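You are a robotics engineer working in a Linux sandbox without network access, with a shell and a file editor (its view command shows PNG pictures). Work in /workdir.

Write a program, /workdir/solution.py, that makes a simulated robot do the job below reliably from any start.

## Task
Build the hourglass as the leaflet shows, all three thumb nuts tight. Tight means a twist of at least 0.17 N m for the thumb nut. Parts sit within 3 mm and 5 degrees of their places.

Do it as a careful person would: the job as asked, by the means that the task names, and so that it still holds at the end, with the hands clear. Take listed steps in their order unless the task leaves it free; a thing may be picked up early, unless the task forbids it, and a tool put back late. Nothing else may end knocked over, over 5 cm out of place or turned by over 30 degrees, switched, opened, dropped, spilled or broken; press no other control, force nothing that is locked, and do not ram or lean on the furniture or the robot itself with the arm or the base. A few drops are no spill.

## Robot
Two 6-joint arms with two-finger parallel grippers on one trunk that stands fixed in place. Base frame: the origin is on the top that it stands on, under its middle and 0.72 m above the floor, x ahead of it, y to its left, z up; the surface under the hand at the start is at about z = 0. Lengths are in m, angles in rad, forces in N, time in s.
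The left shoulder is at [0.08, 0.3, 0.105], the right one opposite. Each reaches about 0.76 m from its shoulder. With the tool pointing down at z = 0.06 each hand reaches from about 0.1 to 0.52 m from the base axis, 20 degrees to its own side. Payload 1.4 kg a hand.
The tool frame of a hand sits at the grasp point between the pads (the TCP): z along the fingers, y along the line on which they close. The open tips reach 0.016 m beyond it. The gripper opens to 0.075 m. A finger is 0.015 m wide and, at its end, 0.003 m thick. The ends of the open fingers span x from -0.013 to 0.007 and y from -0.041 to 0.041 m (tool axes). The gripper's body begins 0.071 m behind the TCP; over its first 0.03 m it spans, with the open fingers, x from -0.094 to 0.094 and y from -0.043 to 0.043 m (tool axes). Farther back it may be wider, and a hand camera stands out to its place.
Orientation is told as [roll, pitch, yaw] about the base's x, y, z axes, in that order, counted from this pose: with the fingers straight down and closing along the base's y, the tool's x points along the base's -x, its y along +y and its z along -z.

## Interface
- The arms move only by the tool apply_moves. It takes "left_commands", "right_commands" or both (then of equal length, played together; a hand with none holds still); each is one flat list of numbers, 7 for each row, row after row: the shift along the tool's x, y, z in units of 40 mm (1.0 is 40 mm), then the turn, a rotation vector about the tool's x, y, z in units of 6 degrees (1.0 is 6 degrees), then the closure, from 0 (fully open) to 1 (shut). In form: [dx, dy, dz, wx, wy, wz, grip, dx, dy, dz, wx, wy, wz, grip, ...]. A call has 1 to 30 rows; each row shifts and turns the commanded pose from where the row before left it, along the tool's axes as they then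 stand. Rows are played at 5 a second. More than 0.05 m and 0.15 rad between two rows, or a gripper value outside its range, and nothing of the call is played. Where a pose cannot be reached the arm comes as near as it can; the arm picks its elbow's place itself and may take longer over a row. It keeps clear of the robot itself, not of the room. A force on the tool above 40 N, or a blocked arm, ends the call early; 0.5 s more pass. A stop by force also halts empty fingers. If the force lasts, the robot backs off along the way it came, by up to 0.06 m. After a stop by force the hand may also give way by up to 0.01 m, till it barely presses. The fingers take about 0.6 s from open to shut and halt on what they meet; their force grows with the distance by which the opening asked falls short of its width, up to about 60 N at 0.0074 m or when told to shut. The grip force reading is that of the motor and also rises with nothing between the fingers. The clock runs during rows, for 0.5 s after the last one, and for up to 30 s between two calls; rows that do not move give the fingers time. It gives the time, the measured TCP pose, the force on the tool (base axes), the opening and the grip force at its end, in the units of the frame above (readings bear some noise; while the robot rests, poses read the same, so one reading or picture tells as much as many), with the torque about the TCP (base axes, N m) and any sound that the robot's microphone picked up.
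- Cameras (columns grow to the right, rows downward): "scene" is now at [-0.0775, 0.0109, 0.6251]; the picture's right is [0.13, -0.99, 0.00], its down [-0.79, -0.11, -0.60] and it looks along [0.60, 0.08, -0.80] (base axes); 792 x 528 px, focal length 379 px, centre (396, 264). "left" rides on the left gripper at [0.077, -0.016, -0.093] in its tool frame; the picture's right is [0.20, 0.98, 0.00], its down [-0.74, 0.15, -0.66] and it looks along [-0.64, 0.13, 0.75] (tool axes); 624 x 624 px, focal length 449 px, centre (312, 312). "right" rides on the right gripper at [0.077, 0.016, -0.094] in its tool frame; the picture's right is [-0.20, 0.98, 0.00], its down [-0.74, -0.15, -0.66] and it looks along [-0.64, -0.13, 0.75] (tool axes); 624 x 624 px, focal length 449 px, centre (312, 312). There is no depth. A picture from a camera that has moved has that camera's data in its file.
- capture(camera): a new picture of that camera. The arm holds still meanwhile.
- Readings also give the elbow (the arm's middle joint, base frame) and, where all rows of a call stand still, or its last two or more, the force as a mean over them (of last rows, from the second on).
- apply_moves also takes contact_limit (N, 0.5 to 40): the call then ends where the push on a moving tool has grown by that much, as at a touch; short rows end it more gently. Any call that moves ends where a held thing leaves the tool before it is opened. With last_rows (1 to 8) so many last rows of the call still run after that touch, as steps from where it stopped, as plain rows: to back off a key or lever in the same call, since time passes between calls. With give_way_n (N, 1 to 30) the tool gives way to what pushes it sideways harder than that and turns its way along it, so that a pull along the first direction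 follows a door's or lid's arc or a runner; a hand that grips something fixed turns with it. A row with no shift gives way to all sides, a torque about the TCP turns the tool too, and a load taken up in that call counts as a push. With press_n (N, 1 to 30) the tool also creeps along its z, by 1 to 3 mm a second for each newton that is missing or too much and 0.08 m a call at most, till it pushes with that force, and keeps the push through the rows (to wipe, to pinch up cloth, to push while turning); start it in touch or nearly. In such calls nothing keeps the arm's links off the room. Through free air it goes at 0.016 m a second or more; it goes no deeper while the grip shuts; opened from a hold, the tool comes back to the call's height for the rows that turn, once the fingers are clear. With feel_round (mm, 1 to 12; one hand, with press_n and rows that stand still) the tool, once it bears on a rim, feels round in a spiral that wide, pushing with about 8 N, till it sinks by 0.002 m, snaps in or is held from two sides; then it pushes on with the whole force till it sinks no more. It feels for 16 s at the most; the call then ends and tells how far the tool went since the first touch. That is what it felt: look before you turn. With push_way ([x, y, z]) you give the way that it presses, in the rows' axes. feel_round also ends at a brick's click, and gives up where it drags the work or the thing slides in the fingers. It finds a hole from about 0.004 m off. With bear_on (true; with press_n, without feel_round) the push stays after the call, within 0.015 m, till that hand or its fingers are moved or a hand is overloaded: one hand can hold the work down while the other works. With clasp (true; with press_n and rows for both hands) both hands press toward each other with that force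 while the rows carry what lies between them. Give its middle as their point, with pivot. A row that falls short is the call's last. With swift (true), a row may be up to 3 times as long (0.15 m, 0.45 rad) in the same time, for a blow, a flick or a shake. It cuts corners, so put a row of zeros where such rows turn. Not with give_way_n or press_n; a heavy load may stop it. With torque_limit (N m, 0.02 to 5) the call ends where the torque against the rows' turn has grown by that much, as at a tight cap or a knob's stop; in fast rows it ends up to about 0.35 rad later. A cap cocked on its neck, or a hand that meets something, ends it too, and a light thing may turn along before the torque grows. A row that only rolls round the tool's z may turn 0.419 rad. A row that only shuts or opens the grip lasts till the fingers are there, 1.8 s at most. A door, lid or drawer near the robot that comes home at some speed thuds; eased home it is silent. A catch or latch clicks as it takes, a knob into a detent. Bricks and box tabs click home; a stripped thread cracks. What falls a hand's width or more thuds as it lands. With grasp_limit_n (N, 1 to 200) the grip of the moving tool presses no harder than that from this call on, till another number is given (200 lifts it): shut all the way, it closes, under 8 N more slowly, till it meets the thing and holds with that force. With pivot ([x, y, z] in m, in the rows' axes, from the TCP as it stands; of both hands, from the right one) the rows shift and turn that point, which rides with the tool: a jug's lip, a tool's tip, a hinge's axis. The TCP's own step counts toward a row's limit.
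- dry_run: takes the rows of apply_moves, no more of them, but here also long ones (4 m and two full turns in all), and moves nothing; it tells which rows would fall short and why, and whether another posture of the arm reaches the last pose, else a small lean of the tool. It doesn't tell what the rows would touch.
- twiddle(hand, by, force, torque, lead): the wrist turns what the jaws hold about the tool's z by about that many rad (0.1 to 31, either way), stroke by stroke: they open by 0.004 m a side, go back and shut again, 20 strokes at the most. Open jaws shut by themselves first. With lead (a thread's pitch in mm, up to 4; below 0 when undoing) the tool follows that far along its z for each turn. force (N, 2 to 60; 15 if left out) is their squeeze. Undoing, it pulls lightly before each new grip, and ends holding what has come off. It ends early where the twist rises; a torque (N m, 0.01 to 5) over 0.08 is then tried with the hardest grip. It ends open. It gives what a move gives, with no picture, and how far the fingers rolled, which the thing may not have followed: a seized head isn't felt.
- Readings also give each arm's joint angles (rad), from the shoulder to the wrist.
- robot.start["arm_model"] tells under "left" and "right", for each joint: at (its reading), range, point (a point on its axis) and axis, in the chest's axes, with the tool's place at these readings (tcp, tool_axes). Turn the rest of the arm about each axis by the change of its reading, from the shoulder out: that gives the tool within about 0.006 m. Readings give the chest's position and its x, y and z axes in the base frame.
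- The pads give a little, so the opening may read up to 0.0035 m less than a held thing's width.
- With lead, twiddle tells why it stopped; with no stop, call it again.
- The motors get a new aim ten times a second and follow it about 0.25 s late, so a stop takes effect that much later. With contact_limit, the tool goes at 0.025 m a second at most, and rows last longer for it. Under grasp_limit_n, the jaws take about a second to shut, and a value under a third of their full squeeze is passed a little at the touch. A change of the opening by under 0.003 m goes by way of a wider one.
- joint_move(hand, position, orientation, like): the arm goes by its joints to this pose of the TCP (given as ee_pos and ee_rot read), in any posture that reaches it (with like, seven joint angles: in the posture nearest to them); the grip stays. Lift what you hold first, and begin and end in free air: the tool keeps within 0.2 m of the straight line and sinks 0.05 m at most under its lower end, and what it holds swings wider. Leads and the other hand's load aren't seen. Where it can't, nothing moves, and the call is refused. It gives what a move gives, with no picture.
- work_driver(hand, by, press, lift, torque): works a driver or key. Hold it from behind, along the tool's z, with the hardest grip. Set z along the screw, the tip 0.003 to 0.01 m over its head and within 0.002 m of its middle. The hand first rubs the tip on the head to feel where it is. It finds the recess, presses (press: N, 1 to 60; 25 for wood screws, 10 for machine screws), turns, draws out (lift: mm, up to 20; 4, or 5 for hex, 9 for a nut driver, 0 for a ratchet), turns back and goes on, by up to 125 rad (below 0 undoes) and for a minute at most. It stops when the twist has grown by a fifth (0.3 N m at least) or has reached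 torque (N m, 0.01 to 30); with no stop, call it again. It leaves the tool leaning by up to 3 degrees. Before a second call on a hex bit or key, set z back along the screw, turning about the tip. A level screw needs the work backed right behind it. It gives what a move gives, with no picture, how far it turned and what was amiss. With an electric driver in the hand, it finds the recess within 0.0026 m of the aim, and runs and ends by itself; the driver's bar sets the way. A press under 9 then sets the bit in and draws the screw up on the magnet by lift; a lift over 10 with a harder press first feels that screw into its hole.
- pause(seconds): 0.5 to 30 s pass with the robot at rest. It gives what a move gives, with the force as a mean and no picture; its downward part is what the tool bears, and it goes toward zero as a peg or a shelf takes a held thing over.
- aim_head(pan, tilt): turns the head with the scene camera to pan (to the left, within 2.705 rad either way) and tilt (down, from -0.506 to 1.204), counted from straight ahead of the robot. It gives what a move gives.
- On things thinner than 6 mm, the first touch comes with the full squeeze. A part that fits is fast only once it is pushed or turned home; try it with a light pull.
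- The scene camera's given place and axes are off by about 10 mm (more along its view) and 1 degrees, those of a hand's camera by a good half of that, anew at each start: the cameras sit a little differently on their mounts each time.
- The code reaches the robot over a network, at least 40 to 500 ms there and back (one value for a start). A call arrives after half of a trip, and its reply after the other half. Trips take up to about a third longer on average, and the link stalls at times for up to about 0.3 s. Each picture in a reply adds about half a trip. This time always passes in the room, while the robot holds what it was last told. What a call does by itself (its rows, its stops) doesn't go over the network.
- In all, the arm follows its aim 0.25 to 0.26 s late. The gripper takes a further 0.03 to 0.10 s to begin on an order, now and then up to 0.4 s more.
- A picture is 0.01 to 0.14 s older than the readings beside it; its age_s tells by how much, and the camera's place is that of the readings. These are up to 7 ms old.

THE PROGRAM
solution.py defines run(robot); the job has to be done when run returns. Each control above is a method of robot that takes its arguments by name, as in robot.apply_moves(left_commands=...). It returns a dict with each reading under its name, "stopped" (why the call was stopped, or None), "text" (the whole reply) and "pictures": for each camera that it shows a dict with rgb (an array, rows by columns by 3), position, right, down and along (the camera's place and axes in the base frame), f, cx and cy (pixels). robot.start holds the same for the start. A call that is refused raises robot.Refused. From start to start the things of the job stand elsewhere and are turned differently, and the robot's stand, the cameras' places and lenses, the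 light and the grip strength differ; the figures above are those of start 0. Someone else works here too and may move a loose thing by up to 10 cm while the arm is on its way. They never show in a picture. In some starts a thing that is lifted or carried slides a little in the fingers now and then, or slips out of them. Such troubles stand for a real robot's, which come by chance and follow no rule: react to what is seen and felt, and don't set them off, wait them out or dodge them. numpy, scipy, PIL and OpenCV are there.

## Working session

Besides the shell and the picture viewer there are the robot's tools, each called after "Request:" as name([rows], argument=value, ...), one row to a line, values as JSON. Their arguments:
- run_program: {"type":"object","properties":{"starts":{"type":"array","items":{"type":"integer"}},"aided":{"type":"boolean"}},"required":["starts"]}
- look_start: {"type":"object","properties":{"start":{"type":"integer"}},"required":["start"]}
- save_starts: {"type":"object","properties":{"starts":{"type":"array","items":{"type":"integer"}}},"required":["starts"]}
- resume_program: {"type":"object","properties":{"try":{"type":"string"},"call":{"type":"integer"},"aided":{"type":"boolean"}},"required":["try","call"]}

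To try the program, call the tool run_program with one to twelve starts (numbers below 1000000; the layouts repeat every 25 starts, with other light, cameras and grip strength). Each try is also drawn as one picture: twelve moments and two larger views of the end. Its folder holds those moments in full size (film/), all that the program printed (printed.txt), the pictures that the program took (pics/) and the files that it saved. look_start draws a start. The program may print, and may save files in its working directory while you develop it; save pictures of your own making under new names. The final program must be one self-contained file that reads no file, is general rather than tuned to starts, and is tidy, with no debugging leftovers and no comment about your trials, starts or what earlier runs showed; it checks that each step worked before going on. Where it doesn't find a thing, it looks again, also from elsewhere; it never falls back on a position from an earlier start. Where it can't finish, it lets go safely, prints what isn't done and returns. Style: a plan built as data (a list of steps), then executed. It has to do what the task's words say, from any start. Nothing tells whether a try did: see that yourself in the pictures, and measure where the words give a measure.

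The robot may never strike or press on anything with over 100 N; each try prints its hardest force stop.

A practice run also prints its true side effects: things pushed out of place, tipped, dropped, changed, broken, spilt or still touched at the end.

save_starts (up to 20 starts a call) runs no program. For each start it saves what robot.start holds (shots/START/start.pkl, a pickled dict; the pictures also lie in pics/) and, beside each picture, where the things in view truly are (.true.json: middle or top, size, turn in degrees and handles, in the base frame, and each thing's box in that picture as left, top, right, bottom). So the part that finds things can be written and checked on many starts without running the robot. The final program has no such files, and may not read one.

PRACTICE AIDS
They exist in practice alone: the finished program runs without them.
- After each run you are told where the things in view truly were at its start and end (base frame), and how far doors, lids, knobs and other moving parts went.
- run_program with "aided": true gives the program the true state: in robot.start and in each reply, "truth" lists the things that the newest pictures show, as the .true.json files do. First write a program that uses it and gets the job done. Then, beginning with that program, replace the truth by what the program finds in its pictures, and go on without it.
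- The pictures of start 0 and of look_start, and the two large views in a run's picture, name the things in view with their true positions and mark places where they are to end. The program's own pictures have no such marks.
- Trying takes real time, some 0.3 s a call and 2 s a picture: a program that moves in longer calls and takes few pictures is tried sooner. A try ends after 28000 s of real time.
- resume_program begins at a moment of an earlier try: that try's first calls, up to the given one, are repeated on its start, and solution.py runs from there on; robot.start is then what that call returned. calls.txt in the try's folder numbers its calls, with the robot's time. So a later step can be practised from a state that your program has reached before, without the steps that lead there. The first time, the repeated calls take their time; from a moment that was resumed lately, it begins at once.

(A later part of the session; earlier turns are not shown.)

```bash
cd /workdir; cat src/50_estimate.py src/70_world.py
```

```text
# ---------------------------------------------------------------- estimate

class Estimate:
    """The joint covariance of small errors in all that is estimated."""

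    def __init__(self):
        self.covariance = np.zeros((0, 0))
        self.members = []

    def enrol(self, member, sigmas):
        slot = slice(len(self.covariance), len(self.covariance) + len(sigmas))
        self.covariance = np.pad(self.covariance, (0, len(sigmas)))
        self.members.append(member)
        self.loosen(slot, sigmas)
        return slot

    def loosen(self, slot, sigmas, keep=1.0):
        """Adds doubt (deviations, or a matrix of them) after scaling what there was by keep."""
        root = np.diag(sigmas) if np.ndim(sigmas) == 1 else sigmas
        keep = np.broadcast_to(keep, len(root))
        self.covariance[slot] *= keep[:, None]
        self.covariance[:, slot] *= keep
        self.covariance[slot, slot] += root @ root.T

    def replace(self, slot, rows):
        """Some errors become a linear function of all the present ones."""
        self.covariance[slot] = rows @ self.covariance
        self.covariance[:, slot] = self.covariance @ rows.T

    def fuse(self, misfit, information, pull=0.0):
        """Takes in a measurement; misfit() gives its Jacobian and residual."""
        total = np.zeros(len(self.covariance))
        for _ in range(3):
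            rows, residual = misfit()
            linked = self.covariance @ rows.T
            gain = linked @ np.linalg.inv(np.eye(len(rows)) + information @ rows @ linked)
            step = gain @ (information @ (residual + rows @ total) + pull) - total
            total += step
            for member in self.members:
                member.correct(step[member.slot])
            if abs(step).max() < 0.004:
                break
        self.covariance -= gain @ information @ linked.T
        self.covariance = (self.covariance + self.covariance.T) / 2


class Scalar:
    """One uncertain number."""

    def __init__(self, estimate, sigma):
        self.value, self.sigma = 0.0, sigma
        self.estimate, self.slot = estimate, estimate.enrol(self, [sigma])

    def correct(self, step):
        self.value += step[0]

    def drift(self, keep):
        self.value *= keep
        self.estimate.loosen(self.slot, [self.sigma * np.sqrt(1 - keep ** 2)], keep)


class Posed:
    """Anything with a pose in the base frame."""

    def pose_in(self, other):
        return inverse(other.pose) @ self.pose


class Anchor(Posed):
    """A frame whose pose is taken as exact."""

    def __init__(self, estimate):
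        self.estimate, self.pose = estimate, np.eye(4)

    def jacobian(self):
        return np.zeros((6, len(self.estimate.covariance)))


class Frame(Posed):
    """A frame with an uncertain pose on its parent."""

    def __init__(self, parent, local, sigmas):
        self.estimate, self.parent, self.local = parent.estimate, parent, local
        self.slot = self.estimate.enrol(self, sigmas)

    @property
    def pose(self):
        return self.parent.pose @ self.local

    def correct(self, step):
        if self.local is not None:
            self.local = nudge(self.local, step)

    def jacobian(self):
        """Its motion, as a twist about the base's origin, for each error."""
        rows = self.parent.jacobian()
        rows[:, self.slot] += twist_about(-self.pose[:3, 3]) @ twist_axes(self.parent.pose)
        return rows

    def jacobian_in(self, other):
        """Its motion about its own origin as another frame sees it."""
        return (twist_axes(other.pose).T @ twist_about(self.pose[:3, 3])
                @ (self.jacobian() - other.jacobian()))

    def covariance_in(self, other):
        rows = self.jacobian_in(other)
        return rows @ self.estimate.covariance @ rows.T

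    def attach(self, parent):
        """From now on it moves with this parent."""
        self.estimate.replace(self.slot, self.jacobian_in(parent))
        self.parent, self.local = parent, self.pose_in(parent)

    def put(self, parent, local, sigmas):
        """Starts afresh from this pose."""
        self.parent, self.local = parent, local
        self.estimate.loosen(self.slot, sigmas, keep=0.0)

    def loosen(self, sigmas):
        self.estimate.loosen(self.slot, sigmas)

    def measure(self, other, pose, information, pull=0.0):
        """Takes in that it has this pose in the other frame."""
        self.estimate.fuse(lambda: (self.jacobian_in(other), twist_to(pose, self.pose_in(other))),
                           information, pull)


def doubt(across=0.0, up=0.0, tilt=0.0, spin=0.0):
    """Standard deviations of a twist, from mm and degrees."""
    return np.array([across * MM, across * MM, up * MM, tilt * DEG, tilt * DEG, spin * DEG])


class Thing(Frame):
    """A part or a piece of the surroundings; its local pose is None until it is found."""

    def __init__(self, base, shape):
        super().__init__(base, None, np.zeros(6))
        self.shape = shape
        # How much larger than its model it looks, as a share.
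        self.oversize = Scalar(self.estimate, 0.16 * MM / max(shape.radius, shape.height / 4))
        self.misses = 0       # pictures in a row that should have shown it and did not
        self.missed_at = None   # where it stood before it was lost from sight
        self.sightings = 0
        self.seen_at = -1     # the number of the last picture that showed it
        self.seen_near = False
        self.fitted = False   # whether it is in its place in the hourglass

    @property
    def found(self):
        return self.local is not None and (not isinstance(self.parent, Thing) or self.parent.found)

    @property
    def middle(self):
        return (self.pose @ shift(z=self.shape.height / 2))[:3, 3]

    def looks(self, camera):
        """The pose at which its model would look like it, and that pose's Jacobian."""
        pose, rows = self.pose_in(camera), self.jacobian_in(camera)
        ray = (pose @ shift(z=self.shape.height / 2))[:3, 3]
        pose[:3, 3] -= self.oversize.value * ray
        rows[:3, self.oversize.slot] -= ray[:, None]
        return pose, rows

    def measure_looks(self, camera, seen, information, pull):
        def misfit():
            pose, rows = self.looks(camera)
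            return rows, twist_to(seen, pose)

        self.oversize.drift(0.98)
        self.estimate.fuse(misfit, information, pull)

    def turn_over(self):
        """Calls the other end of a symmetrical part its underside."""
        self.local = self.local @ shift(z=self.shape.height) @ POINT_DOWN
        self.loosen(doubt(2, 1, 1))

    def leeway(self):
        """How it may stir unseen, as a matrix of deviations in its parent's axes."""
        if isinstance(self.parent, Arm):
            in_the_pads = np.array([1.5 * MM, 0.3 * MM, 1.5 * MM, 0.7 * DEG, 2 * DEG, 0.7 * DEG])
            return twist_about(self.local[:3, 3] - PAD) * in_the_pads
        if isinstance(self.parent, Thing):
            return np.diag(doubt(0.7, 1.0, 0.7, 0.5))
        return np.diag(doubt(1.5, 0.02, 0.02, 1.0))
# ------------------------------------------------------------------- world

INVENTORY = [FOOT, TOP, LEAFLET, BOARD, PLANT, BULB] + 3 * [COLUMN, COLLAR, NUT] + 2 * [CORK]
SCENERY = (LEAFLET, BOARD, PLANT)
SCENERY_MARGIN = 8 * MM
WALL_BEHIND_LEAFLET = 0.21


def model_doubt(shape):
    """How far the best fit of a shape's model may lie from the truth."""
    return doubt(4, 4, 1.5, 1.5) if shape in SCENERY else doubt(0.15, 0.3, 0.2, 0.1)


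def spread_of(shape):
    """How far from the foot a thing of this shape is looked for."""
    return 0.6 if shape.radius < 0.05 else 0.9


@dataclass
class Rest:
    """A way in which a shape can rest on the table, and how exactly it does."""
    pose: np.ndarray
    sigmas: np.ndarray


def upright_rests(shape):
    if shape in (BULB, COLUMN):
        return [Rest(shift(z=BOARD_HEIGHT * (shape is COLUMN)), doubt(0, 5, 0.2))]
    period, count = {FOOT: (120, 20), TOP: (120, 15), LEAFLET: (180, 40),
                     BOARD: (180, 18)}.get(shape, (0, 1))
    return [Rest(turn(Z, i * period * DEG / count), doubt(0, 0.1, 0.05, period / count))
            for i in range(count)]


def fallen_rests(shape):
    """Lying on its side; the bulb may also lean, and a nut may lie on its dome."""
    if shape not in (BULB, COLUMN, COLLAR, NUT):
        return []
    pivot = 0.03 if shape is BULB else shape.height / 2
    yaws = np.arange(0, 360 if shape in (BULB, NUT) else 180, 12 if shape.height > 0.1 else 20)
    tilts = {BULB: [(90, 2), (50, 12)]}.get(shape, [(90, 2)])
    rests = [Rest(shift(z=shape.radius) @ turn(Z, yaw * DEG) @ turn(Y, tilt * DEG) @ shift(z=-pivot),
                  doubt(0, 2 + spread / 4, spread, 8))
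             for yaw in yaws for tilt, spread in tilts]
    if shape is NUT:
        rests.append(Rest(shift(z=shape.height) @ POINT_DOWN, doubt(0, 1, 10)))
    return rests


class World:
    """The robot, the things about it, and what its cameras tell of them."""

    scenery_margin = SCENERY_MARGIN

    def __init__(self, robot):
        self.robot = robot
        self.estimate = Estimate()
        self.base, self.head = Anchor(self.estimate), Anchor(self.estimate)
        self.arms = {side: Arm(self.estimate, side, robot.start) for side in ("left", "right")}
        self.cameras = {side: arm.camera for side, arm in self.arms.items()}
        self.cameras["scene"] = Frame(self.head, np.eye(4), doubt(7, 14, 0.7, 0.7))
        self.things = [Thing(self.base, shape) for shape in INVENTORY]
        self.foot, self.top, self.leaflet, self.board, self.plant, self.bulb = self.things[:6]
        self.bench = []     # where parts were found
        self.table_tones = {}
        self.pictures = 0
        self.eye = self.picture = None

    def all_of(self, shape):
        return [thing for thing in self.things if thing.shape is shape]

    def found(self):
        return [thing for thing in self.things if thing.found]

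    def loose(self, shape):
        return [thing for thing in self.all_of(shape) if thing.found and not thing.fitted]

    def assembly(self):
        return [self.foot] + [thing for thing in self.things if thing.fitted and thing.found]

    def sees(self, thing):
        return thing.seen_at == self.pictures

    def padding(self, thing):
        """Room to leave about a thing for what is not known of it."""
        return self.scenery_margin if thing.shape in SCENERY else 0.0 if thing.seen_near else 4 * MM

    @contextlib.contextmanager
    def keeping_from_scenery(self, margin):
        self.scenery_margin = margin
        try:
            yield
        finally:
            self.scenery_margin = SCENERY_MARGIN

    def wall(self):
        """The plane of the wall behind the leaflet, as a normal and an offset."""
        if not self.leaflet.found:
            return np.array([0, 0, 0, 1.0])
        front = self.leaflet.pose
        return np.r_[front[:3, 1], WALL_BEHIND_LEAFLET - front[:3, 1] @ front[:3, 3]]

    def look(self, eye, things=None):
        """Takes a picture and refines these things, or all that it shows."""
        self.take_in(eye, self.robot.capture(camera=eye)["pictures"][eye], things)

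    def take_in(self, eye, shot, things=None):
        told = camera_pose(shot["position"], [shot["right"], shot["down"], shot["along"]])
        self.eye, self.picture = eye, Picture(shot)
        self.pictures += 1
        if eye == "scene":
            self.head.pose = told
        else:
            self.arms[eye].note(told @ inverse(self.arms[eye].mount))
            self.find_fingertips(self.arms[eye])
        self.learn_table_tone()
        for thing in [thing for thing in things or self.found() if not self.observe(thing, True)]:
            self.observe(thing)

    def find_fingertips(self, arm):
        """Learns from the open fingers in the picture how the camera sits on the hand."""
        if arm.knows_tips or arm.gap < FULL_GAP - MM:
            return
        sighting = Matcher(self.picture, OPEN_FINGERS).fit(arm.tips.pose_in(self.camera),
                                                           arm.tips.covariance_in(self.camera))
        if sighting.support > 0.75:
            arm.tips.measure(self.camera, *sighting.softened(doubt(0.1, 0.2, 1.5, 1.5)))
            arm.knows_tips = True

    @property
    def camera(self):
        return self.cameras[self.eye]

    def learn_table_tone(self):
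        spots = np.array(list(itertools.product(np.arange(0.1, 0.55, 0.02),
                                                np.arange(-0.55, 0.55, 0.02), [0])))
        spots = carry(inverse(self.camera.pose), spots)
        spots = spots[self.matcher(None).visible(spots)]
        tones = self.table_tones.setdefault(self.eye, [])
        if len(spots) > 60:
            x, y = self.picture.project(spots).astype(int).T
            tone = self.picture.tone[y, x]
            tone = tone[(tone[:, 2] > 4.2) & (tone[:, 0] > -0.3)]
            if len(tone) > 30:
                tones.append(np.median(tone[tone[:, 0] <= np.median(tone[:, 0]) + 0.02], axis=0))
        self.picture.table_tone = np.median(tones or [[-0.1, -0.03, 4.8]], axis=0)

    def matcher(self, shape, but=None):
        """A matcher for the last picture that knows what stands in the way."""
        screens = [(solid, thing.pose, 0.3 * MM) for thing in self.found() if thing is not but
                   for solid in thing.shape.solids]
        for side, arm in self.arms.items():
            own = side == self.eye
            screens += [(solid, arm.frames[link] @ local, 0.5 * MM if own else 10 * MM)
                        for name, link, local, solid in arm.body(arm.gap)
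                        if not own or name in ("tip", "finger", "palm")]
        camera = self.camera.pose
        intos = [inverse(pose) @ camera for _, pose, _ in screens]
        return Matcher(self.picture, shape,
                       [(solid, into, (solid.centre - into[:3, 3]) @ into[:3, :3], margin)
                        for (solid, _, margin), into in zip(screens, intos)])

    def observe(self, thing, only_if_sure=False):
        """Fits the thing to the last picture; gives whether it was there, or None if hidden."""
        ends = carry(thing.pose_in(self.camera), np.outer([0, 0.5, 1], [0, 0, thing.shape.height]))
        if not self.picture.shows(ends, -100).any():
            return None
        if self.eye != "scene" and not thing.seen_near and only_if_sure:
            thing.loosen(thing.leeway())
        pose, rows = thing.looks(self.camera)
        covariance = (rows @ self.estimate.covariance @ rows.T
                      + np.diag(model_doubt(thing.shape) ** 2))
        stir = twist_axes(thing.parent.pose_in(self.camera)) @ thing.leeway()
        matcher = self.matcher(thing.shape, thing)
        for scale in (1, 5):
            sighting = matcher.fit(pose, covariance + scale ** 2 * stir @ stir.T)
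            if only_if_sure and not (sighting.convincing(thing.shape) and sighting.support > SURE
                                     and sighting.surprise(pose, covariance) < 25):
                return None
            if sighting.convincing(thing.shape, strictly=scale > 1):
                if sighting.surprise(pose, covariance) > 40:
                    thing.loosen(3 * scale * thing.leeway())
                self.accept(thing, sighting)
                return True
            if sighting.shown < 0.6:
                return None
        thing.misses += 1
        return False

    def forget(self, thing):
        stood = thing.found and thing.parent is self.base and thing.sightings > 2
        thing.missed_at = thing.pose if stood else None
        thing.put(self.base, None, np.zeros(6))
        thing.misses, thing.fitted = 0, False
        for other in self.things:
            if other.parent is thing and not other.fitted:
                self.forget(other)

    def accept(self, thing, sighting):
        thing.measure_looks(self.camera, *sighting.softened(model_doubt(thing.shape)))
        thing.misses, thing.seen_at = 0, self.pictures
        thing.sightings += 1
        if self.eye != "scene" and not thing.seen_near and thing.shape not in SCENERY:
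            self.bench.append(thing.middle)
        thing.seen_near |= self.eye != "scene"

    def in_reach(self, spots, spread=0.6):
        """Which places, within the spread of the foot, could hold a part.

        What lies beyond the plant belongs to the next workplace.
        """
        near = np.min([norm(spots[:, :2] - arm.base[:2]) for arm in self.arms.values()], 0)
        inside = (near < 0.85) & (spots[:, 0] > -0.12)
        if self.foot.found:
            inside &= norm(spots[:, :2] - self.foot.middle[:2]) < spread
        if self.leaflet.found:
            front = self.leaflet.pose
            inside &= (spots[:, :2] - front[:2, 3]) @ front[:2, 1] > -WALL_BEHIND_LEAFLET - 0.03
        if self.plant.found and self.foot.found:
            parts = [thing.middle for thing in self.found() if thing.shape not in SCENERY]
            away = unit((self.plant.middle - np.mean(parts, 0))[:2])
            inside &= (spots[:, :2] - self.plant.middle[:2]) @ away < 0.07
        return inside

    def is_taken(self, shape, pose):
        """Whether something else is known to be where this would be."""
        middle = (pose @ shift(z=min(shape.height / 2, 0.03)))[:3, 3]
        robot = [(arm.base, 0.075) for arm in self.arms.values()] + [(np.zeros(3), 0.06)]
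        if any(norm(middle[:2] - centre[:2]) < radius for centre, radius in robot):
            return True
        for thing in self.found():
            local = carry(inverse(thing.pose), middle[None])[0]
            if thing.shape is BOARD:
                if shape in (CORK, TOP, FOOT) and (abs(local[:2]) < [0.09, 0.07]).all():
                    return True
            elif shape not in SCENERY:
                balls = thing.shape.balls
                room = 0.5 * min(shape.radius, 0.06)
                if ((norm(balls[:, :3] - local) < balls[:, 3] + room).any()
                        or thing.shape is TOP and norm(local[:2]) < TOP.radius):
                    return True
        return False

    def discover(self, shape, fallen=False, around=None):
        """Searches the last picture for things of this shape that are not found yet."""
        wanted = [thing for thing in self.all_of(shape) if thing.local is None]
        rests = fallen_rests(shape) if fallen else upright_rests(shape)
        if not wanted or not rests:
            return
        camera = self.camera.pose
        table = inverse(camera)
        size = 3 * TILE if shape is LEAFLET else TILE
        tiles = np.array(list(itertools.product(np.arange(-0.08, 0.9, size),
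                                                np.arange(-0.96, 1.0, size), [0])))
        useful = self.in_reach(tiles, spread_of(shape)) & self.picture.shows(carry(table, tiles), -40)
        if around is not None:
            useful &= norm(tiles[:, :2] - around[:2]) < 0.16
        sightings = []
        for pose, rest in self.candidates(shape, rests, table, tiles[useful, :2], size):
            sigmas = twist_axes(table) * (rest.sigmas + doubt(5, 3, 0.7))
            sighting = self.matcher(shape).fit(pose, sigmas @ sigmas.T)
            if sighting.convincing(shape, strictly=True):
                sightings.append((self.merit(shape, sighting), sighting, rest))
        for merit, sighting, rest in sorted(sightings, key=lambda entry: -entry[0]):
            pose = self.camera.pose @ sighting.pose
            level = rest.pose.copy()
            if fallen:
                level = turn(Z, heading(pose[:3, 2]) - heading(rest.pose[:3, 2])) @ rest.pose
            elif rest.sigmas[5]:
                level = turn(Z, heading(pose[:3, 0]))
            level[:2, 3] = pose[:2, 3]
            if (wanted and merit > 0 and not self.is_taken(shape, pose)
                    and self.in_reach(pose[None, :3, 3], np.inf)[0]):
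                thing = wanted.pop(0)
                thing.put(self.base, level, rest.sigmas * [1, 1, 1, 1, 1, 3] + doubt(50))
                thing.seen_near, thing.sightings = False, 0
                self.accept(thing, sighting)
                if self.is_double(thing):
                    self.forget(thing)
                    wanted.append(thing)
                elif shape in (COLLAR, COLUMN) and fallen and self.points_inward(thing):
                    thing.turn_over()

    def points_inward(self, thing):
        """Whether its upper end lies toward the nearer arm."""
        ways = [thing.middle - arm.base for arm in self.arms.values()]
        return min(ways, key=norm) @ thing.pose[:3, 2] < 0

    def is_double(self, thing):
        """Whether it has turned out to be a thing that was found before."""
        return any(other is not thing and other.found and other.sightings >= thing.sightings
                   and norm(other.middle - thing.middle) < 11 * MM
                   for other in self.all_of(thing.shape))

    def candidates(self, shape, rests, table, tiles, size):
        """A few promising (pose, rest) for the shape, well apart from each other."""
        matcher = Matcher(self.picture, shape)
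        if shape in (FOOT, TOP):
            discs = Matcher(self.picture, DISC).scan(table, upright_rests(DISC), tiles, size, 2)
            tiles = [(inverse(table) @ pose)[:2, 3] for _, pose, _ in discs[:6]]
            scored = matcher.scan(table, rests, tiles, 0.012, 2)
        else:
            level = 8 if shape is LEAFLET else 4 if len(rests) > 1 else 2
            scored = matcher.scan(table, rests, tiles, size, level)
        screened, chosen = self.matcher(shape), []
        for score, pose, rest in scored[:150]:
            ends = carry(pose, np.outer([0.2, 0.8], [0, 0, shape.height]))
            if (score > 0.2 and len(chosen) < 10
                    and all(norm(ends - other).max() > 0.012 for _, _, other in chosen)
                    and screened.visible(ends).any()
                    and not self.is_taken(shape, inverse(table) @ pose)):
                chosen.append((pose, rest, ends))
        return [(pose, rest) for pose, rest, _ in chosen]

    @staticmethod
    def merit(shape, sighting):
        """Above 0 for a sighting that is good enough to believe with no other evidence."""
        return sighting.support + 0.5 * sighting.tint - (0.6 if shape is BULB else 0.7)
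```

```bash
cd /workdir; cat src/90_scout.py src/40_vision.py; cat dev/harness.py dev/t.sh
```

```text
# ---------------------------------------------------------------- scouting

CLEAR_RAYS = unit(np.array([[0, -0.28, 1], [0, -0.52, 1], [-0.4, -0.45, 1], [0.4, -0.45, 1]]))
SEARCH_ORDER = (FOOT, TOP, LEAFLET, PLANT, COLUMN, BOARD, BULB, CORK, COLLAR, NUT)
PARKED = np.array([0.0, -0.15, 1.3, 1.45, 0.0, 0.0])
TABLE_SPOTS = np.array(list(itertools.product(np.arange(-0.05, 0.85, 0.05),
                                              np.arange(-0.9, 0.9, 0.05), [0.01])))


class Scout:
    """Brings the cameras to where they can see what is needed."""

    def __init__(self, world, movers):
        self.world, self.movers = world, movers
        self.parked, self.calibrated, self.at_work = set(), set(), None
        self.hopes = np.ones(len(TABLE_SPOTS))   # that something there has been overlooked

    def lift_hands(self):
        self.world.take_in("scene", self.world.robot.start["pictures"]["scene"])
        self.comb(SEARCH_ORDER[:4])
        for mover in self.movers.values():
            mover.rise()

    def survey(self):
        """Finds the parts, first with the head's camera and then from nearer by."""
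        world = self.world
        self.sweep_head(SEARCH_ORDER[:7], (0.7, -0.7))
        for mover in self.movers.values():
            self.park(mover)
        self.sweep_head(SEARCH_ORDER, (-0.55, 0.1, 0.7))
        if not world.foot.found:
            self.search(FOOT)
        mover = self.nearest(world.foot.middle)
        self.ready(mover)
        for thing in world.found():
            if thing.found and not thing.seen_near and thing.shape not in SCENERY:
                if norm(thing.middle - mover.arm.base) < 0.75:
                    self.view(mover, thing.middle, 0.3, thing)
                    self.comb(SEARCH_ORDER)
        for thing in world.things:
            if not thing.found and thing.shape not in SCENERY:
                with contextlib.suppress(Trouble):
                    self.search(thing.shape)

    def nearest(self, point):
        """The arm for looking at a point; one that is at work is preferred."""
        return min(self.movers.values(), key=lambda mover: norm(point - mover.arm.base)
                   + 0.1 * (mover in self.parked) - 0.15 * (mover in self.calibrated))

    def make_way(self, mover):
        for other in self.movers.values():
            if other is not mover:
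                self.park(other)
        self.parked.discard(mover)
        self.at_work = mover

    def ready(self, mover):
        """Clears the other arm away, and learns this one's errors if they are not known."""
        self.make_way(mover)
        eyes = []
        for views in range(8 * (mover not in self.calibrated)):
            self.view(mover, self.world.foot.middle, 0.3, self.world.foot, eyes)
            self.comb(SEARCH_ORDER)
            if views >= 2 and mover.arm.knows_tips and self.world.sees(self.world.foot):
                self.calibrated.add(mover)
                break
            if not self.world.foot.found:
                break
        if mover not in self.calibrated:
            raise Trouble("the hand's camera doesn't make out the foot")

    def park(self, mover):
        """Folds an arm up and turns it aside."""
        if mover in self.parked:
            return
        postures = np.tile(PARKED, (14, 1))
        postures[:, 0] = mover.arm.sign * np.arange(14) * 0.11
        clear = mover.room().clearance(postures)
        mover.travel(postures[(clear + 10 * MM * abs(postures[:, 0])).argmax()])
        self.parked.add(mover)

    def glance(self, point):
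        """Looks at a point with the head's camera."""
        way = point - self.world.head.pose[:3, 3]
        self.world.robot.aim_head(pan=float(heading(way)),
                                  tilt=float(min(np.arctan2(-way[2], norm(way[:2])), 1.2)))
        self.world.look("scene")

    def sweep_head(self, shapes, pans):
        for pan in pans:
            self.world.robot.aim_head(pan=pan, tilt=0.9)
            self.world.look("scene")
            self.comb(shapes)

    def comb(self, shapes, fallen=(), around=None):
        """Forgets what is not where it was, and searches the last picture for these shapes."""
        world = self.world
        for thing in world.found():
            built_on = thing is world.foot and world.bulb.fitted
            if thing.parent is world.base and not built_on:
                if thing.misses > min(thing.sightings - 1, 1) or world.is_double(thing):
                    world.forget(thing)
        for shape in shapes:
            columns = [thing.middle for thing in world.loose(COLUMN)]
            if shape is not BOARD:
                world.discover(shape, around=around)
            elif columns:
                world.discover(shape, around=np.median(columns, 0))
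            if shape in fallen or shape is BULB and world.pictures > 3:
                world.discover(shape, True, around)
        spots = carry(inverse(world.camera.pose), TABLE_SPOTS)
        seen = world.matcher(None).visible(spots)
        self.hopes[seen] *= np.clip(1.3 * norm(spots[seen]) - 0.25, 0.15, 0.9)

    def view(self, mover, point, distance, thing=None, eyes=None):
        """Looks at a point with a hand's camera, from elsewhere than the eyes listed."""
        arm, eyes = mover.arm, [] if eyes is None else eyes
        axes, spots, sizes = np.indices((len(HAND_AXES), len(CLEAR_RAYS), 3)).reshape(3, -1)
        cameras, scales = (HAND_AXES @ arm.camera.local)[axes], 1.3 ** sizes
        rays = dot(cameras[:, :3, :3], CLEAR_RAYS[spots, None])
        cameras[:, :3, 3] = point - rays * distance * scales[:, None]
        tools = cameras @ inverse(arm.camera.local)
        postures, spare = arm.solve(tools)
        costs = (6 * scales + 2 * norm((postures - arm.joints) * LEVERS) + 2 * (spots > 0)
                 + 8 * (rays[:, 2] + 0.75) ** 2 + 100 * np.maximum(0.2 - tools[:, 2, 3], 0) ** 1.5
                 + 10 * np.maximum(abs(postures[:, 0]) - 1.2, 0)
                 + np.where((spare > 0.08) & (tools[:, 2, 3] > 0.12), 0, np.inf))
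        for eye in eyes:
            costs += 9 * np.exp(-norm(rays - unit(point - eye)) / 0.4)
        best = costs.argsort()[:250]
        best = best[np.isfinite(costs[best])]
        gap = None if arm.knows_tips else FULL_GAP
        clear = mover.room(gap).clearance(postures[best]) if len(best) else np.zeros(1)
        if clear.max() > 8 * MM:
            wanted = 20 * MM if mover in self.calibrated else 45 * MM
            costs = costs[best] + 1000 * np.maximum(wanted - clear, 0) + 100 * (clear <= 8 * MM)
            for other in self.world.found():
                for solid in other.shape.solids if other is not thing else ():
                    local = carry(inverse(other.pose), np.vstack([point, cameras[best, :3, 3]]))
                    costs += 4 * solid.crosses(local[0], local[1:], 8 * MM)
            self.make_way(mover)
            with contextlib.suppress(Barred):
                mover.travel(postures[best[costs.argmin()]], gap)
        self.world.look(arm.side)
        eyes.append(arm.camera.pose[:3, 3])

    def search(self, shape, around=None):
        """Looks where it is most likely to be, until one more thing of this shape is found."""
        world = self.world
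        missing = sum(not thing.found for thing in world.all_of(shape))
        self.hopes = np.maximum(self.hopes / self.hopes[world.in_reach(TABLE_SPOTS)].max(), 0.02)
        if around is not None:
            self.hopes += 10 * np.exp(-(norm(TABLE_SPOTS[:, :2] - around[:2]) / 0.12) ** 2)
        eyes = []
        for eye in 3 * ["hand"] * world.foot.found + 3 * ["head"] + 9 * ["hand"]:
            spot = self.likeliest_spot(shape)
            if eye == "head":
                for mover in self.movers.values():
                    self.park(mover)
                self.glance(spot)
            else:
                self.view(self.nearest(spot), spot, 0.33, eyes=eyes)
            self.hopes[norm(TABLE_SPOTS - spot) < 0.1] *= 0.5
            self.comb(SEARCH_ORDER, fallen=[shape])
            if sum(not thing.found for thing in world.all_of(shape)) < missing:
                return
        raise Trouble(f"a {shape.name} is nowhere to be seen")

    def likeliest_spot(self, shape):
        world = self.world
        middle = np.mean(world.bench, 0) if world.bench else np.array([0.35, 0, 0])
        odds = (self.hopes * world.in_reach(TABLE_SPOTS, spread_of(shape))
                * np.exp(-(norm(TABLE_SPOTS - middle) / 0.3) ** 2))
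        nearness = np.exp(-(norm(TABLE_SPOTS - TABLE_SPOTS[:, None]) / 0.1) ** 2)
        return TABLE_SPOTS[(nearness @ odds).argmax()]
# ------------------------------------------------------------------ vision
# In this section poses and twists are in the camera's frame.

TILE = 0.08
SURE = 0.78   # a share of the outline on edges that leaves no doubt
SCATTER = np.random.default_rng(0).standard_normal((2400, 6)).clip(-2.8, 2.8)
SCATTER[0] = 0
OPPONENTS = np.float32([[1, 0, -1], [-0.5, 1, -0.5], [1 / 3, 1 / 3, 1 / 3]])
EDGE_CHANNELS = np.float32([[0.7], [1.5], [1.0]]) * OPPONENTS


def blur(image, sigma):
    return cv2.GaussianBlur(image, (0, 0), sigma)


class Picture:
    """A picture, with maps of where it has edges and where it has a tint."""

    def __init__(self, shot):
        self.rgb = blur(shot["rgb"].astype(np.float32), 0.7)
        self.size = np.array(self.rgb.shape[1::-1])
        self.focal = shot["f"]
        self.centre = np.array([shot["cx"], shot["cy"]]) - 0.5
        self.tone = cv2.transform(np.log(self.rgb + 8), OPPONENTS)
        self.table_tone = np.zeros(3)
        self.maps = {}

    def project(self, points):
        return self.centre + self.focal * points[..., :2] / np.maximum(points[..., 2:], 0.01)

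    def shows(self, points, border=4):
        pixels = self.project(points)
        inside = (pixels > border) & (pixels < self.size - 1 - border)
        return inside.all(-1) & (points[..., 2] > 0.03)

    def grain(self, level):
        """Edge directions, as doubled angles so that a jumble averages to nothing."""
        if ("grain", level) not in self.maps:
            if level == 1:
                channels = cv2.transform(np.log(self.rgb + 25), EDGE_CHANNELS)
                dx, dy = (cv2.Sobel(channels, -1, i, 1 - i, scale=1 / 8) for i in (1, 0))
                xx, yy, xy = (cv2.transform(a * b, np.ones((1, 3)))
                              for a, b in ((dx, dx), (dy, dy), (dx, dy)))
                field = np.dstack([xx - yy, 2 * xy]) / (xx + yy + 0.022 ** 2)[..., None]
                field = blur(field, 0.7)
            else:
                field = blur(self.grain(1), 0.8 * level) * np.float32(0.55 + 0.4 * level)
            self.maps["grain", level] = field
        return self.maps["grain", level]

    def tint(self, name):
        if name not in self.maps:
            mean, spread = TINTS[name]
            off = (self.tone - np.float32(self.table_tone + mean)) / np.float32(spread)
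            self.maps[name] = np.exp(-0.5 * cv2.transform(off * off, np.ones((1, 3))))
        return self.maps[name]

    def lookup(self, image, x, y, z):
        """A map's values where these points appear."""
        scale, centre = np.float32(self.focal) / np.maximum(z, 0.01), np.float32(self.centre)
        return cv2.remap(image, x * scale + centre[0], y * scale + centre[1], cv2.INTER_NEAREST)

    def nearest_edges(self, pixels, normals, reach):
        """How far along each normal the best edge lies, and how strong it is."""
        steps = np.arange(-reach - 1.5, reach + 1.51, 0.5)
        spots = (pixels[:, None] + steps[:, None] * normals[:, None]).astype(np.float32)
        colours = cv2.remap(self.rgb, spots[..., 0], spots[..., 1], cv2.INTER_LINEAR,
                            borderMode=cv2.BORDER_REPLICATE) @ EDGE_CHANNELS.T
        slope = norm(colours[:, 3:] - colours[:, :-3]) / 1.5
        before, peak, after = slope[:, :-2], slope[:, 1:-1], slope[:, 2:]
        where = steps[2:-3] + 0.25
        strength = np.minimum(peak / (colours[:, 2:-3, 2] + 25) / 0.08, 1)
        strength = strength * ((peak > before) & (peak >= after) & (strength > 0.15))
        best = (np.arange(len(pixels)),
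                (strength * np.exp(-0.8 * (where / reach) ** 2)).argmax(1))
        bend = np.minimum(before[best] - 2 * peak[best] + after[best], -1e-6)
        between = np.clip(0.25 * (before[best] - after[best]) / bend, -0.25, 0.25)
        return where[best[1]] + between, strength[best]


@dataclass
class Sighting:
    """A shape fitted to a picture."""
    pose: np.ndarray
    shown: float = 0.0        # share of the outline that the camera could see
    support: float = 0.0      # share of that which lies on edges
    tint: float = 0.0         # how well the colour fits
    points: int = 0           # how many points of the outline were fitted
    information: np.ndarray = None
    pull: np.ndarray = None

    def convincing(self, shape, strictly=False):
        least_tint = -1 if shape in (FOOT, TOP, BULB) else 0.1
        support = self.support + 0.2 * self.tint * (shape is PLANT)
        if strictly:
            return self.shown > 0.45 and self.tint > least_tint and support > 0.55
        enough = self.shown > 0.25 or self.points >= 14 and support > SURE
        return enough and self.tint > least_tint and support > 0.5

    def softened(self, sigmas):
        """Its pose, information and pull, allowing for errors that the picture can't show."""
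        soften = np.linalg.inv(np.eye(6) + self.information * sigmas ** 2)
        return self.pose, soften @ self.information, soften @ self.pull

    def surprise(self, pose, covariance):
        """The squared number of deviations by which it differs from the expected pose."""
        values, vectors = np.linalg.eigh(self.information)
        root = (vectors * np.sqrt(np.maximum(values, 0))).T
        misfit = root @ twist_to(self.pose, pose)
        return misfit @ np.linalg.solve(np.eye(6) + root @ covariance @ root.T, misfit)


class Matcher:
    """Fits one shape to one picture, leaving out what the screens hide."""

    def __init__(self, picture, shape, screens=()):
        self.picture, self.shape, self.screens = picture, shape, screens

    def visible(self, points):
        shown = self.picture.shows(points)
        if not shown.any():
            return shown
        rays = unit(points)
        middle = unit(rays[shown].mean(0))
        cone = np.arccos(min(1, (rays[shown] @ middle).min()))
        for solid, into, centre, margin in self.screens:
            width = np.arcsin(min(1, (solid.radius + margin) / norm(centre)))
            if width > 1.5 or np.arccos(min(1, unit(centre) @ middle)) < cone + width:
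                ends = carry(into, points - (2.5 * MM + 1.5 * margin) * rays)
                shown &= ~solid.crosses(into[:3, 3], ends, margin)
        return shown

    def outline(self, pose):
        """The visible outline: points, normals across it, border marks, visible share."""
< truncated 36 characters >f.shape.outline(inverse(pose)[:3, 3])
        points, across = carry(pose, points), across @ pose[:3, :3].T
        shown = self.visible(points)
        return points[shown], across[shown], border[shown], shown.sum() / max(len(shown), 1)

    def sensitivity(self, pose, points, across):
        """Pixels that each outline point moves along its normal for a twist."""
        scale = self.picture.focal / (points[:, 2] * norm(across[:, :2]))
        return scale[:, None] * np.c_[across, cross(points - pose[:3, 3], across)]

    def agreement(self, pose, moves, level):
        """For each move of the shape, how well the edges and how well the colours agree."""
        points, across, border, _ = self.outline(pose)
        if len(points) < 6:
            return np.zeros((2, len(moves)))
        rows = np.float32(moves[:, :3]).transpose(1, 0, 2).reshape(-1, 4)

        def read(image, spots):
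            moved = rows @ np.float32([*spots.T, np.ones(len(spots))])
            return self.picture.lookup(image, *moved.reshape(3, len(moves), -1))

        some = slice(None, None, 1 + len(points) // 70)
        doubled = 2 * heading(across[some])
        directions = np.float32([np.cos(doubled), np.sin(doubled)]).T.ravel()
        grain = read(self.picture.grain(level), points[some]).reshape(len(moves), -1)
        edges = grain @ directions / len(doubled)

        patches = carry(pose, self.shape.patches(inverse(pose)[:3, 3]))
        patches = patches[self.visible(patches)]
        if len(patches) < 3 or not border.any():
            return edges, np.zeros(len(moves))
        tint = self.picture.tint(self.shape.tint)
        halo = (points + across * 4 * points[:, 2:] / self.picture.focal)[border]
        return edges, (read(tint, patches).mean(1)
                       - 0.5 * read(tint, halo[::1 + len(halo) // 20]).mean(1))

    def search(self, pose, covariance):
        """A few twists, of those that the covariance allows, that agree best; coarse to fine."""
        points, across, _, _ = self.outline(pose)
        values, vectors = np.linalg.eigh(covariance)
        root = vectors * np.sqrt(np.maximum(values, 0))
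        _, spread, axes = np.linalg.svd(self.sensitivity(pose, points, across) @ root,
                                        full_matrices=False)
        spread, root = spread / np.sqrt(len(points)) + 1e-9, root @ axes.T
        if spread[0] < 0.7:
            return np.zeros((1, 6))
        level = next((n for n in (1, 2, 4) if np.maximum(1, 3 * spread / n).prod() < 2400), 8)
        count = int(np.clip(4 * np.maximum(1, 3 * spread / level).prod(), 200, 2400))
        tries = 1.2 * SCATTER[:count] * (spread > 0.4)
        for level in (n for n in (8, 4, 2, 1, 1) if n <= level):
            edges, tint = self.agreement(pose, nudge(pose, tries @ root.T) @ inverse(pose), level)
            order = np.argsort(0.008 * dot(tries, tries) - edges - 0.5 * tint)
            kept = tries[order[:1]]
            for other in tries[order[1:60]]:
                if len(kept) < 8 and norm((kept - other) * spread).min() > level:
                    kept = np.vstack([kept, other])
            jitter = SCATTER[:600 // len(kept)] * np.minimum(0.7, 0.6 * level / spread)
            tries = (kept[:, None] + jitter * (spread > 0.4)).reshape(-1, 6)
        return kept[:4] @ root.T

    def fit(self, pose, covariance):
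        """Finds the shape near the pose."""
        best = Sighting(pose)
        for twist in self.search(pose, covariance) if len(self.outline(pose)[0]) >= 8 else ():
            best = max(best, self.refine(pose, covariance, twist), key=lambda s: s.support)
            if best.support > SURE:
                break
        return best

    def refine(self, pose, covariance, twist):
        """Draws the outline onto the nearest edges."""
        swell, reach = 0.0, 4.0
        for _ in range(14):
            fitted = nudge(pose, twist)
            points, across, border, shown = self.outline(fitted)
            if len(points) < 8:
                return Sighting(pose)
            normals = unit(across[:, :2])
            pixels = self.picture.project(points) + swell * border[:, None] * normals
            offsets, strength = self.picture.nearest_edges(pixels, normals, reach)
            spacing = self.shape.spacing * self.picture.focal / points[:, 2]
            weights = (strength * np.minimum(1, spacing / 4) / 0.6 ** 2
                       / (1 + (offsets / (0.4 * reach)) ** 2) ** 2)
            weights *= min(1, 130 / (weights.sum() + 1e-9))
            # Blur makes outlines look a little fatter or thinner: one more unknown.
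            rows = np.c_[self.sensitivity(fitted, points, across), border]
            normal, pull = rows.T @ (weights[:, None] * rows), rows.T @ (weights * offsets)
            stiffness, swelling = normal[6, 6] + 0.25 ** -2, pull[6] - swell * 0.25 ** -2
            information = normal[:6, :6] - np.outer(normal[6, :6], normal[6, :6]) / stiffness
            pull = pull[:6] - normal[6, :6] * swelling / stiffness
            step = np.linalg.solve(np.eye(6) + covariance @ information, covariance @ pull - twist)
            twist, swell = twist + step, swell + (swelling - normal[6, :6] @ step) / stiffness
            if abs(rows[:, :6] @ step).max() < 0.15 * reach:
                if reach < 2:
                    break
                reach -= 1.25
        edges, tint = self.agreement(fitted, np.eye(4)[None], 1)
        close = np.minimum(1, 2.5 * strength) * (abs(offsets) < 0.9)
        return Sighting(fitted, shown, (close.mean() + edges[0]) / 2, tint[0], len(points),
                        information, pull)

    def scan(self, table, rests, tiles, size, level):
        """Slides resting poses over tiles of the table; gives (score, pose, rest), best first."""
        found = []
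        tint = self.picture.tint(self.shape.tint)
        reach = size / 2 + self.shape.radius
        block = np.array(list(itertools.product((-reach, reach), (-reach, reach), (0, 0.05))))
        for tile in tiles:
            corners = carry(table, block + [*tile, 0])
            pixels = self.picture.project(corners).clip(0, self.picture.size).astype(int)
            (left, top), (right, bottom) = pixels.min(0), pixels.max(0)
            if size >= TILE and (tint[top:bottom, left:right] > 0.4).sum() < 12:
                continue
            count = int(size * self.picture.focal / max(corners[:, 2].mean(), 0.2) / level) + 2
            grid = np.array(list(itertools.product(np.linspace(-size, size, count) / 2, repeat=2)))
            moves = shift(*table[:3, :2] @ grid.T)
            for rest in rests:
                pose = table @ shift(*tile) @ rest.pose
                scores = sum(self.agreement(pose, moves, level))
                for _ in range(2):
                    best = scores.argmax()
                    found.append((scores[best], moves[best] @ pose, rest))
                    scores[norm(grid - grid[best]) < 0.02] = -1
        return sorted(found, key=lambda entry: -entry[0])
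"""development harness: tracing, checkpoints, truth comparison"""
import os; os.environ.setdefault('OMP_NUM_THREADS','1'); os.environ.setdefault('OPENBLAS_NUM_THREADS','1')
import sys, types, pickle, time, traceback, functools, io, linecache, builtins
sys.path.insert(0,'/workdir/dev')
import numpy as np, cv2
import build, draw
np.set_printoptions(precision=3,suppress=True,linewidth=220)
def load(src=None,path='hg_src.py'):
    src=src or build.source()
    if path: open(path,'w').write(src)
    hg=types.ModuleType('hg'); sys.modules['hg']=hg
    linecache.cache['hg.py']=(len(src),None,src.splitlines(True),'hg.py')
    exec(compile(src,'hg.py','exec'),hg.__dict__); hg.LOG=lambda *a:None; return hg
def shared(hg):
    return {k:v for k,v in vars(hg).items() if isinstance(v,hg.Shape)}
def dump(hg,obj,path,robot):
    ids={id(v):k for k,v in shared(hg).items()}
    class P(pickle.Pickler):
        def persistent_id(s,o):
            if o is robot: return 'robot'
            if isinstance(o,hg.Picture): return 'none'
            return ids.get(id(o))
    P(open(path,'wb')).dump(obj)
def undump(hg,path,robot=None):
    class U(pickle.Unpickler):
        def persistent_load(s,k): return robot if k=='robot' else None if k=='none' else getattr(hg,k)
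    return U(open(path,'rb')).load()
def short(a):
    if isinstance(a,np.ndarray):
        if a.shape==(4,4): return 'P'+str((a[:3,3]*1000).round(1))
        return str(a) if a.size<8 else 'arr%s'%(a.shape,)
    if hasattr(a,'cost'): return '<%.1f %s>'%(a.cost,'' if getattr(a,'grip',None) is None else '%s %s tilt %.0f'%(a.arm.side,(a.part.middle*1000).round(),np.degrees(np.arctan2(a.grip.tool[0,2],-a.grip.tool[2,2]))))
    if hasattr(a,'shape') and hasattr(a.shape,'name'): return a.shape.name.split()[-1]
    if hasattr(a,'name'): return a.name.split()[-1]
    if hasattr(a,'side'): return a.side
    if hasattr(a,'arm'): return a.arm.side
    if isinstance(a,(float,np.floating)): return '%.4g'%a
    if isinstance(a,(list,tuple)): return '['+','.join(short(x) for x in a[:6])+']'
    if isinstance(a,(int,str,bool,np.bool_,type(None))): return str(a)
    return type(a).__name__
class Spy:
    def __init__(s,robot,out):
        s.r=robot; s.start=robot.start; s.Refused=robot.Refused; s.n=0; s.t=robot.start['time_s']; s.out=out; s.depth=0
        s.truth=robot.start.get('truth'); s.pics=0; s.replies=open('replies.pkl','wb'); s.shot=None
    def log(s,*a): print('%4d %6.1f %s'%(s.n,s.t,' '*s.depth)+' '.join(x if isinstance(x,str) else short(x) for x in a),file=s.out,flush=True)
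    def __getattr__(s,name):
        f=getattr(s.r,name)
        def call(**kw):
            try: r=f(**kw)
            except s.Refused as e:
                s.log('REFUSED',name,str(e)[:300]); raise
            s.n+=1
            s.t=r.get('time_s',s.t); s.truth=r.get('truth',s.truth); s.last=r
            pickle.dump((s.n,name,kw,{k:v for k,v in r.items() if k!='pictures'}),s.replies); s.replies.flush()
            if r.get('stopped'): s.log('STOPPED',name,r['stopped'])
            for l in r.get('text','').split('\n'):
                if 'heard' in l or 'short' in l and 'row' in l: s.log('TEXT',l[:200])
            return r
        return call
TRACE={'Builder':None,'Scout':None,'Mover':['travel','settle','withdraw','shut','open_to','restart','glide'],'World':['forget']}
QUIET={'holder','fetch','ready','landing','cost_of_gap','check_hold','sight','fit','place_of','height_over','nearest','sits','occupant','has_slipped','spare_parts','make_way','likeliest_spot','suppose_seated','note_hold','comb','park','is_on','strokes'}
def instrument(hg,spy,pics=True):
    from lay import true_pose
    hg.LOG=spy.log
    hg.print=lambda *a:(spy.log('PRINT',*a), builtins.print(a[0][:160]) if not a[0].startswith('  ') else None)
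    def wrap(owner,name):
        f=getattr(owner,name); meth=isinstance(owner,type)
        @functools.wraps(f)
        def g(*a,**k):
            args=' '.join(short(x) for x in a[meth:]); leaf=meth and owner.__name__ in ('Mover','World') or not meth
            if not leaf: spy.log(name,args)
            spy.depth+=1; c=time.process_time(); n=spy.n; r='EXC'
            try:
                r=f(*a,**k); return r
            finally:
                spy.depth-=1
                if leaf: spy.log(name,args,'->',short(r),'calls %d cpu %.1f'%(spy.n-n,time.process_time()-c),*(['gap %.1f'%(a[0].arm.gap*1000)] if name=='shut' else []))
        setattr(owner,name,g)
    for cn,names in TRACE.items():
        c=getattr(hg,cn)
        for n in names or [n for n,v in vars(c).items() if isinstance(v,types.FunctionType) and n[0]!='_' and n not in QUIET]:
            if hasattr(c,n): wrap(c,n)
    for n in ('choose_pick','choose_stroke'):
        if hasattr(hg,n): wrap(hg,n)
    def err(w,t):
        T=[x for x in spy.truth or [] if x['name'].replace('faux ','')==t.shape.name]
        if not T: return ''
        m=t.middle; x=min(T,key=lambda x:np.linalg.norm(np.array(x['centre'])-m))
        if t.shape in hg.SCENERY: e=(t.pose[:3,3]-true_pose(hg,x,t.shape)[:3,3])*1000
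        else: e=(m-x['centre'])*1000
        return '(%.0f,%.0f,%.0f%s)'%(*e,' t%.0f/%.0f'%(np.degrees(hg.lean(t.pose)),x['tilt']) if x['tilt']>1.5 or hg.lean(t.pose)>.03 else '')
    take_in=hg.World.take_in; discover=hg.World.discover; observe=hg.World.observe; res={}
    def obs(w,t,*a):
        res[t]=r=observe(w,t,*a); return r
    hg.World.observe=obs
    def ti(w,eye,shot,things=None):
        res.clear(); c=time.process_time()
        if pics: dump(hg,(w,eye,{k:v for k,v in shot.items() if k!='rgb'},things),'st/%04d.pkl'%spy.n,spy); cv2.imwrite('st/%04d.png'%spy.n,shot['rgb'][:,:,::-1])
        take_in(w,eye,shot,things)
        spy.log('look',eye,'cpu %.1f'%(time.process_time()-c),*['%s%s%s'%('' if r else '!',short(t)[:4],err(w,t)) for t,r in res.items() if r is not None and t.found],
                *['held?'+err(w,a.held) for a in w.arms.values() if a.held and res.get(a.held,1) is None])
        if pics: cv2.imwrite('ov/%04d.jpg'%spy.n,draw.overlay(hg,w),[1,88])
    hg.World.take_in=ti
    def di(w,shape,*a,**k):
        was=set(w.found()); c=time.process_time(); discover(w,shape,*a,**k); new=[t for t in w.found() if t not in was]
        if new or time.process_time()-c>1: spy.log('discover',shape,*a,'cpu %.1f'%(time.process_time()-c),*['%s%s'%((t.middle*1000).round(),err(w,t)) for t in new])
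    hg.World.discover=di
    attempt=hg.attempt
    def at(builder,step):
        spy.builder=builder; k=next(i for i,s in enumerate(hg.FULL) if s is step)
        def act(b,seat):
            dump(hg,(builder,k,spy.n),'ck/%04d_%d.pkl'%(spy.n,k),spy); spy.log('=== step',k,step.title); spy.step=k
            return getattr(builder,step.skill.__name__)(seat)
        return attempt(builder,hg.Step(step.title,act,step.seat))
    hg.attempt=at; hg.FULL=list(hg.PLAN)
def run(robot,hg=None,pics=True,steps=None,after=None):
    hg=hg or load()
    for d in ('st','ov','ck'): os.makedirs(d,exist_ok=True)
    spy=Spy(robot,open('trace.txt','w')); instrument(hg,spy,pics); spy.step=-1
    if steps is not None: hg.PLAN=[hg.FULL[i] for i in steps]
    try:
        if robot.start['time_s']>1:
            b,k,spy.n=undump(hg,open('/workdir/dev/resume.txt').read().strip(),spy)
            hg.PLAN=[s for s in hg.PLAN if any(s is f for f in hg.FULL[k:])]
            hg.Builder.__new__=lambda c,*a:b; hg.Builder.__init__=lambda *a:None
        hg.run(spy)
        if after: after(hg,spy)
    except Exception:
        spy.log(traceback.format_exc()); print(traceback.format_exc()[-700:])
    n=sum('PRINT   ' in l for l in open('trace.txt'))
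    print('step',spy.step,'calls',spy.n,'t %.0f'%spy.t,'cpu %.0f'%time.process_time(),'retries',n)
#!/bin/bash
# t.sh run from to [grep]
awk -v a=$2 -v b=$3 '$1>=a && $1<=b' /workdir/runs/$1/trace.txt | grep -E "${4:-.}" | sed -E 's/ cpu [0-9.]+//; s/-> None//; s/arr\(6, 6\)//; s/  +/ /g; s/^ ?([0-9]+) [0-9.]+ /\1 /' | cut -c1-${W:-150}
```

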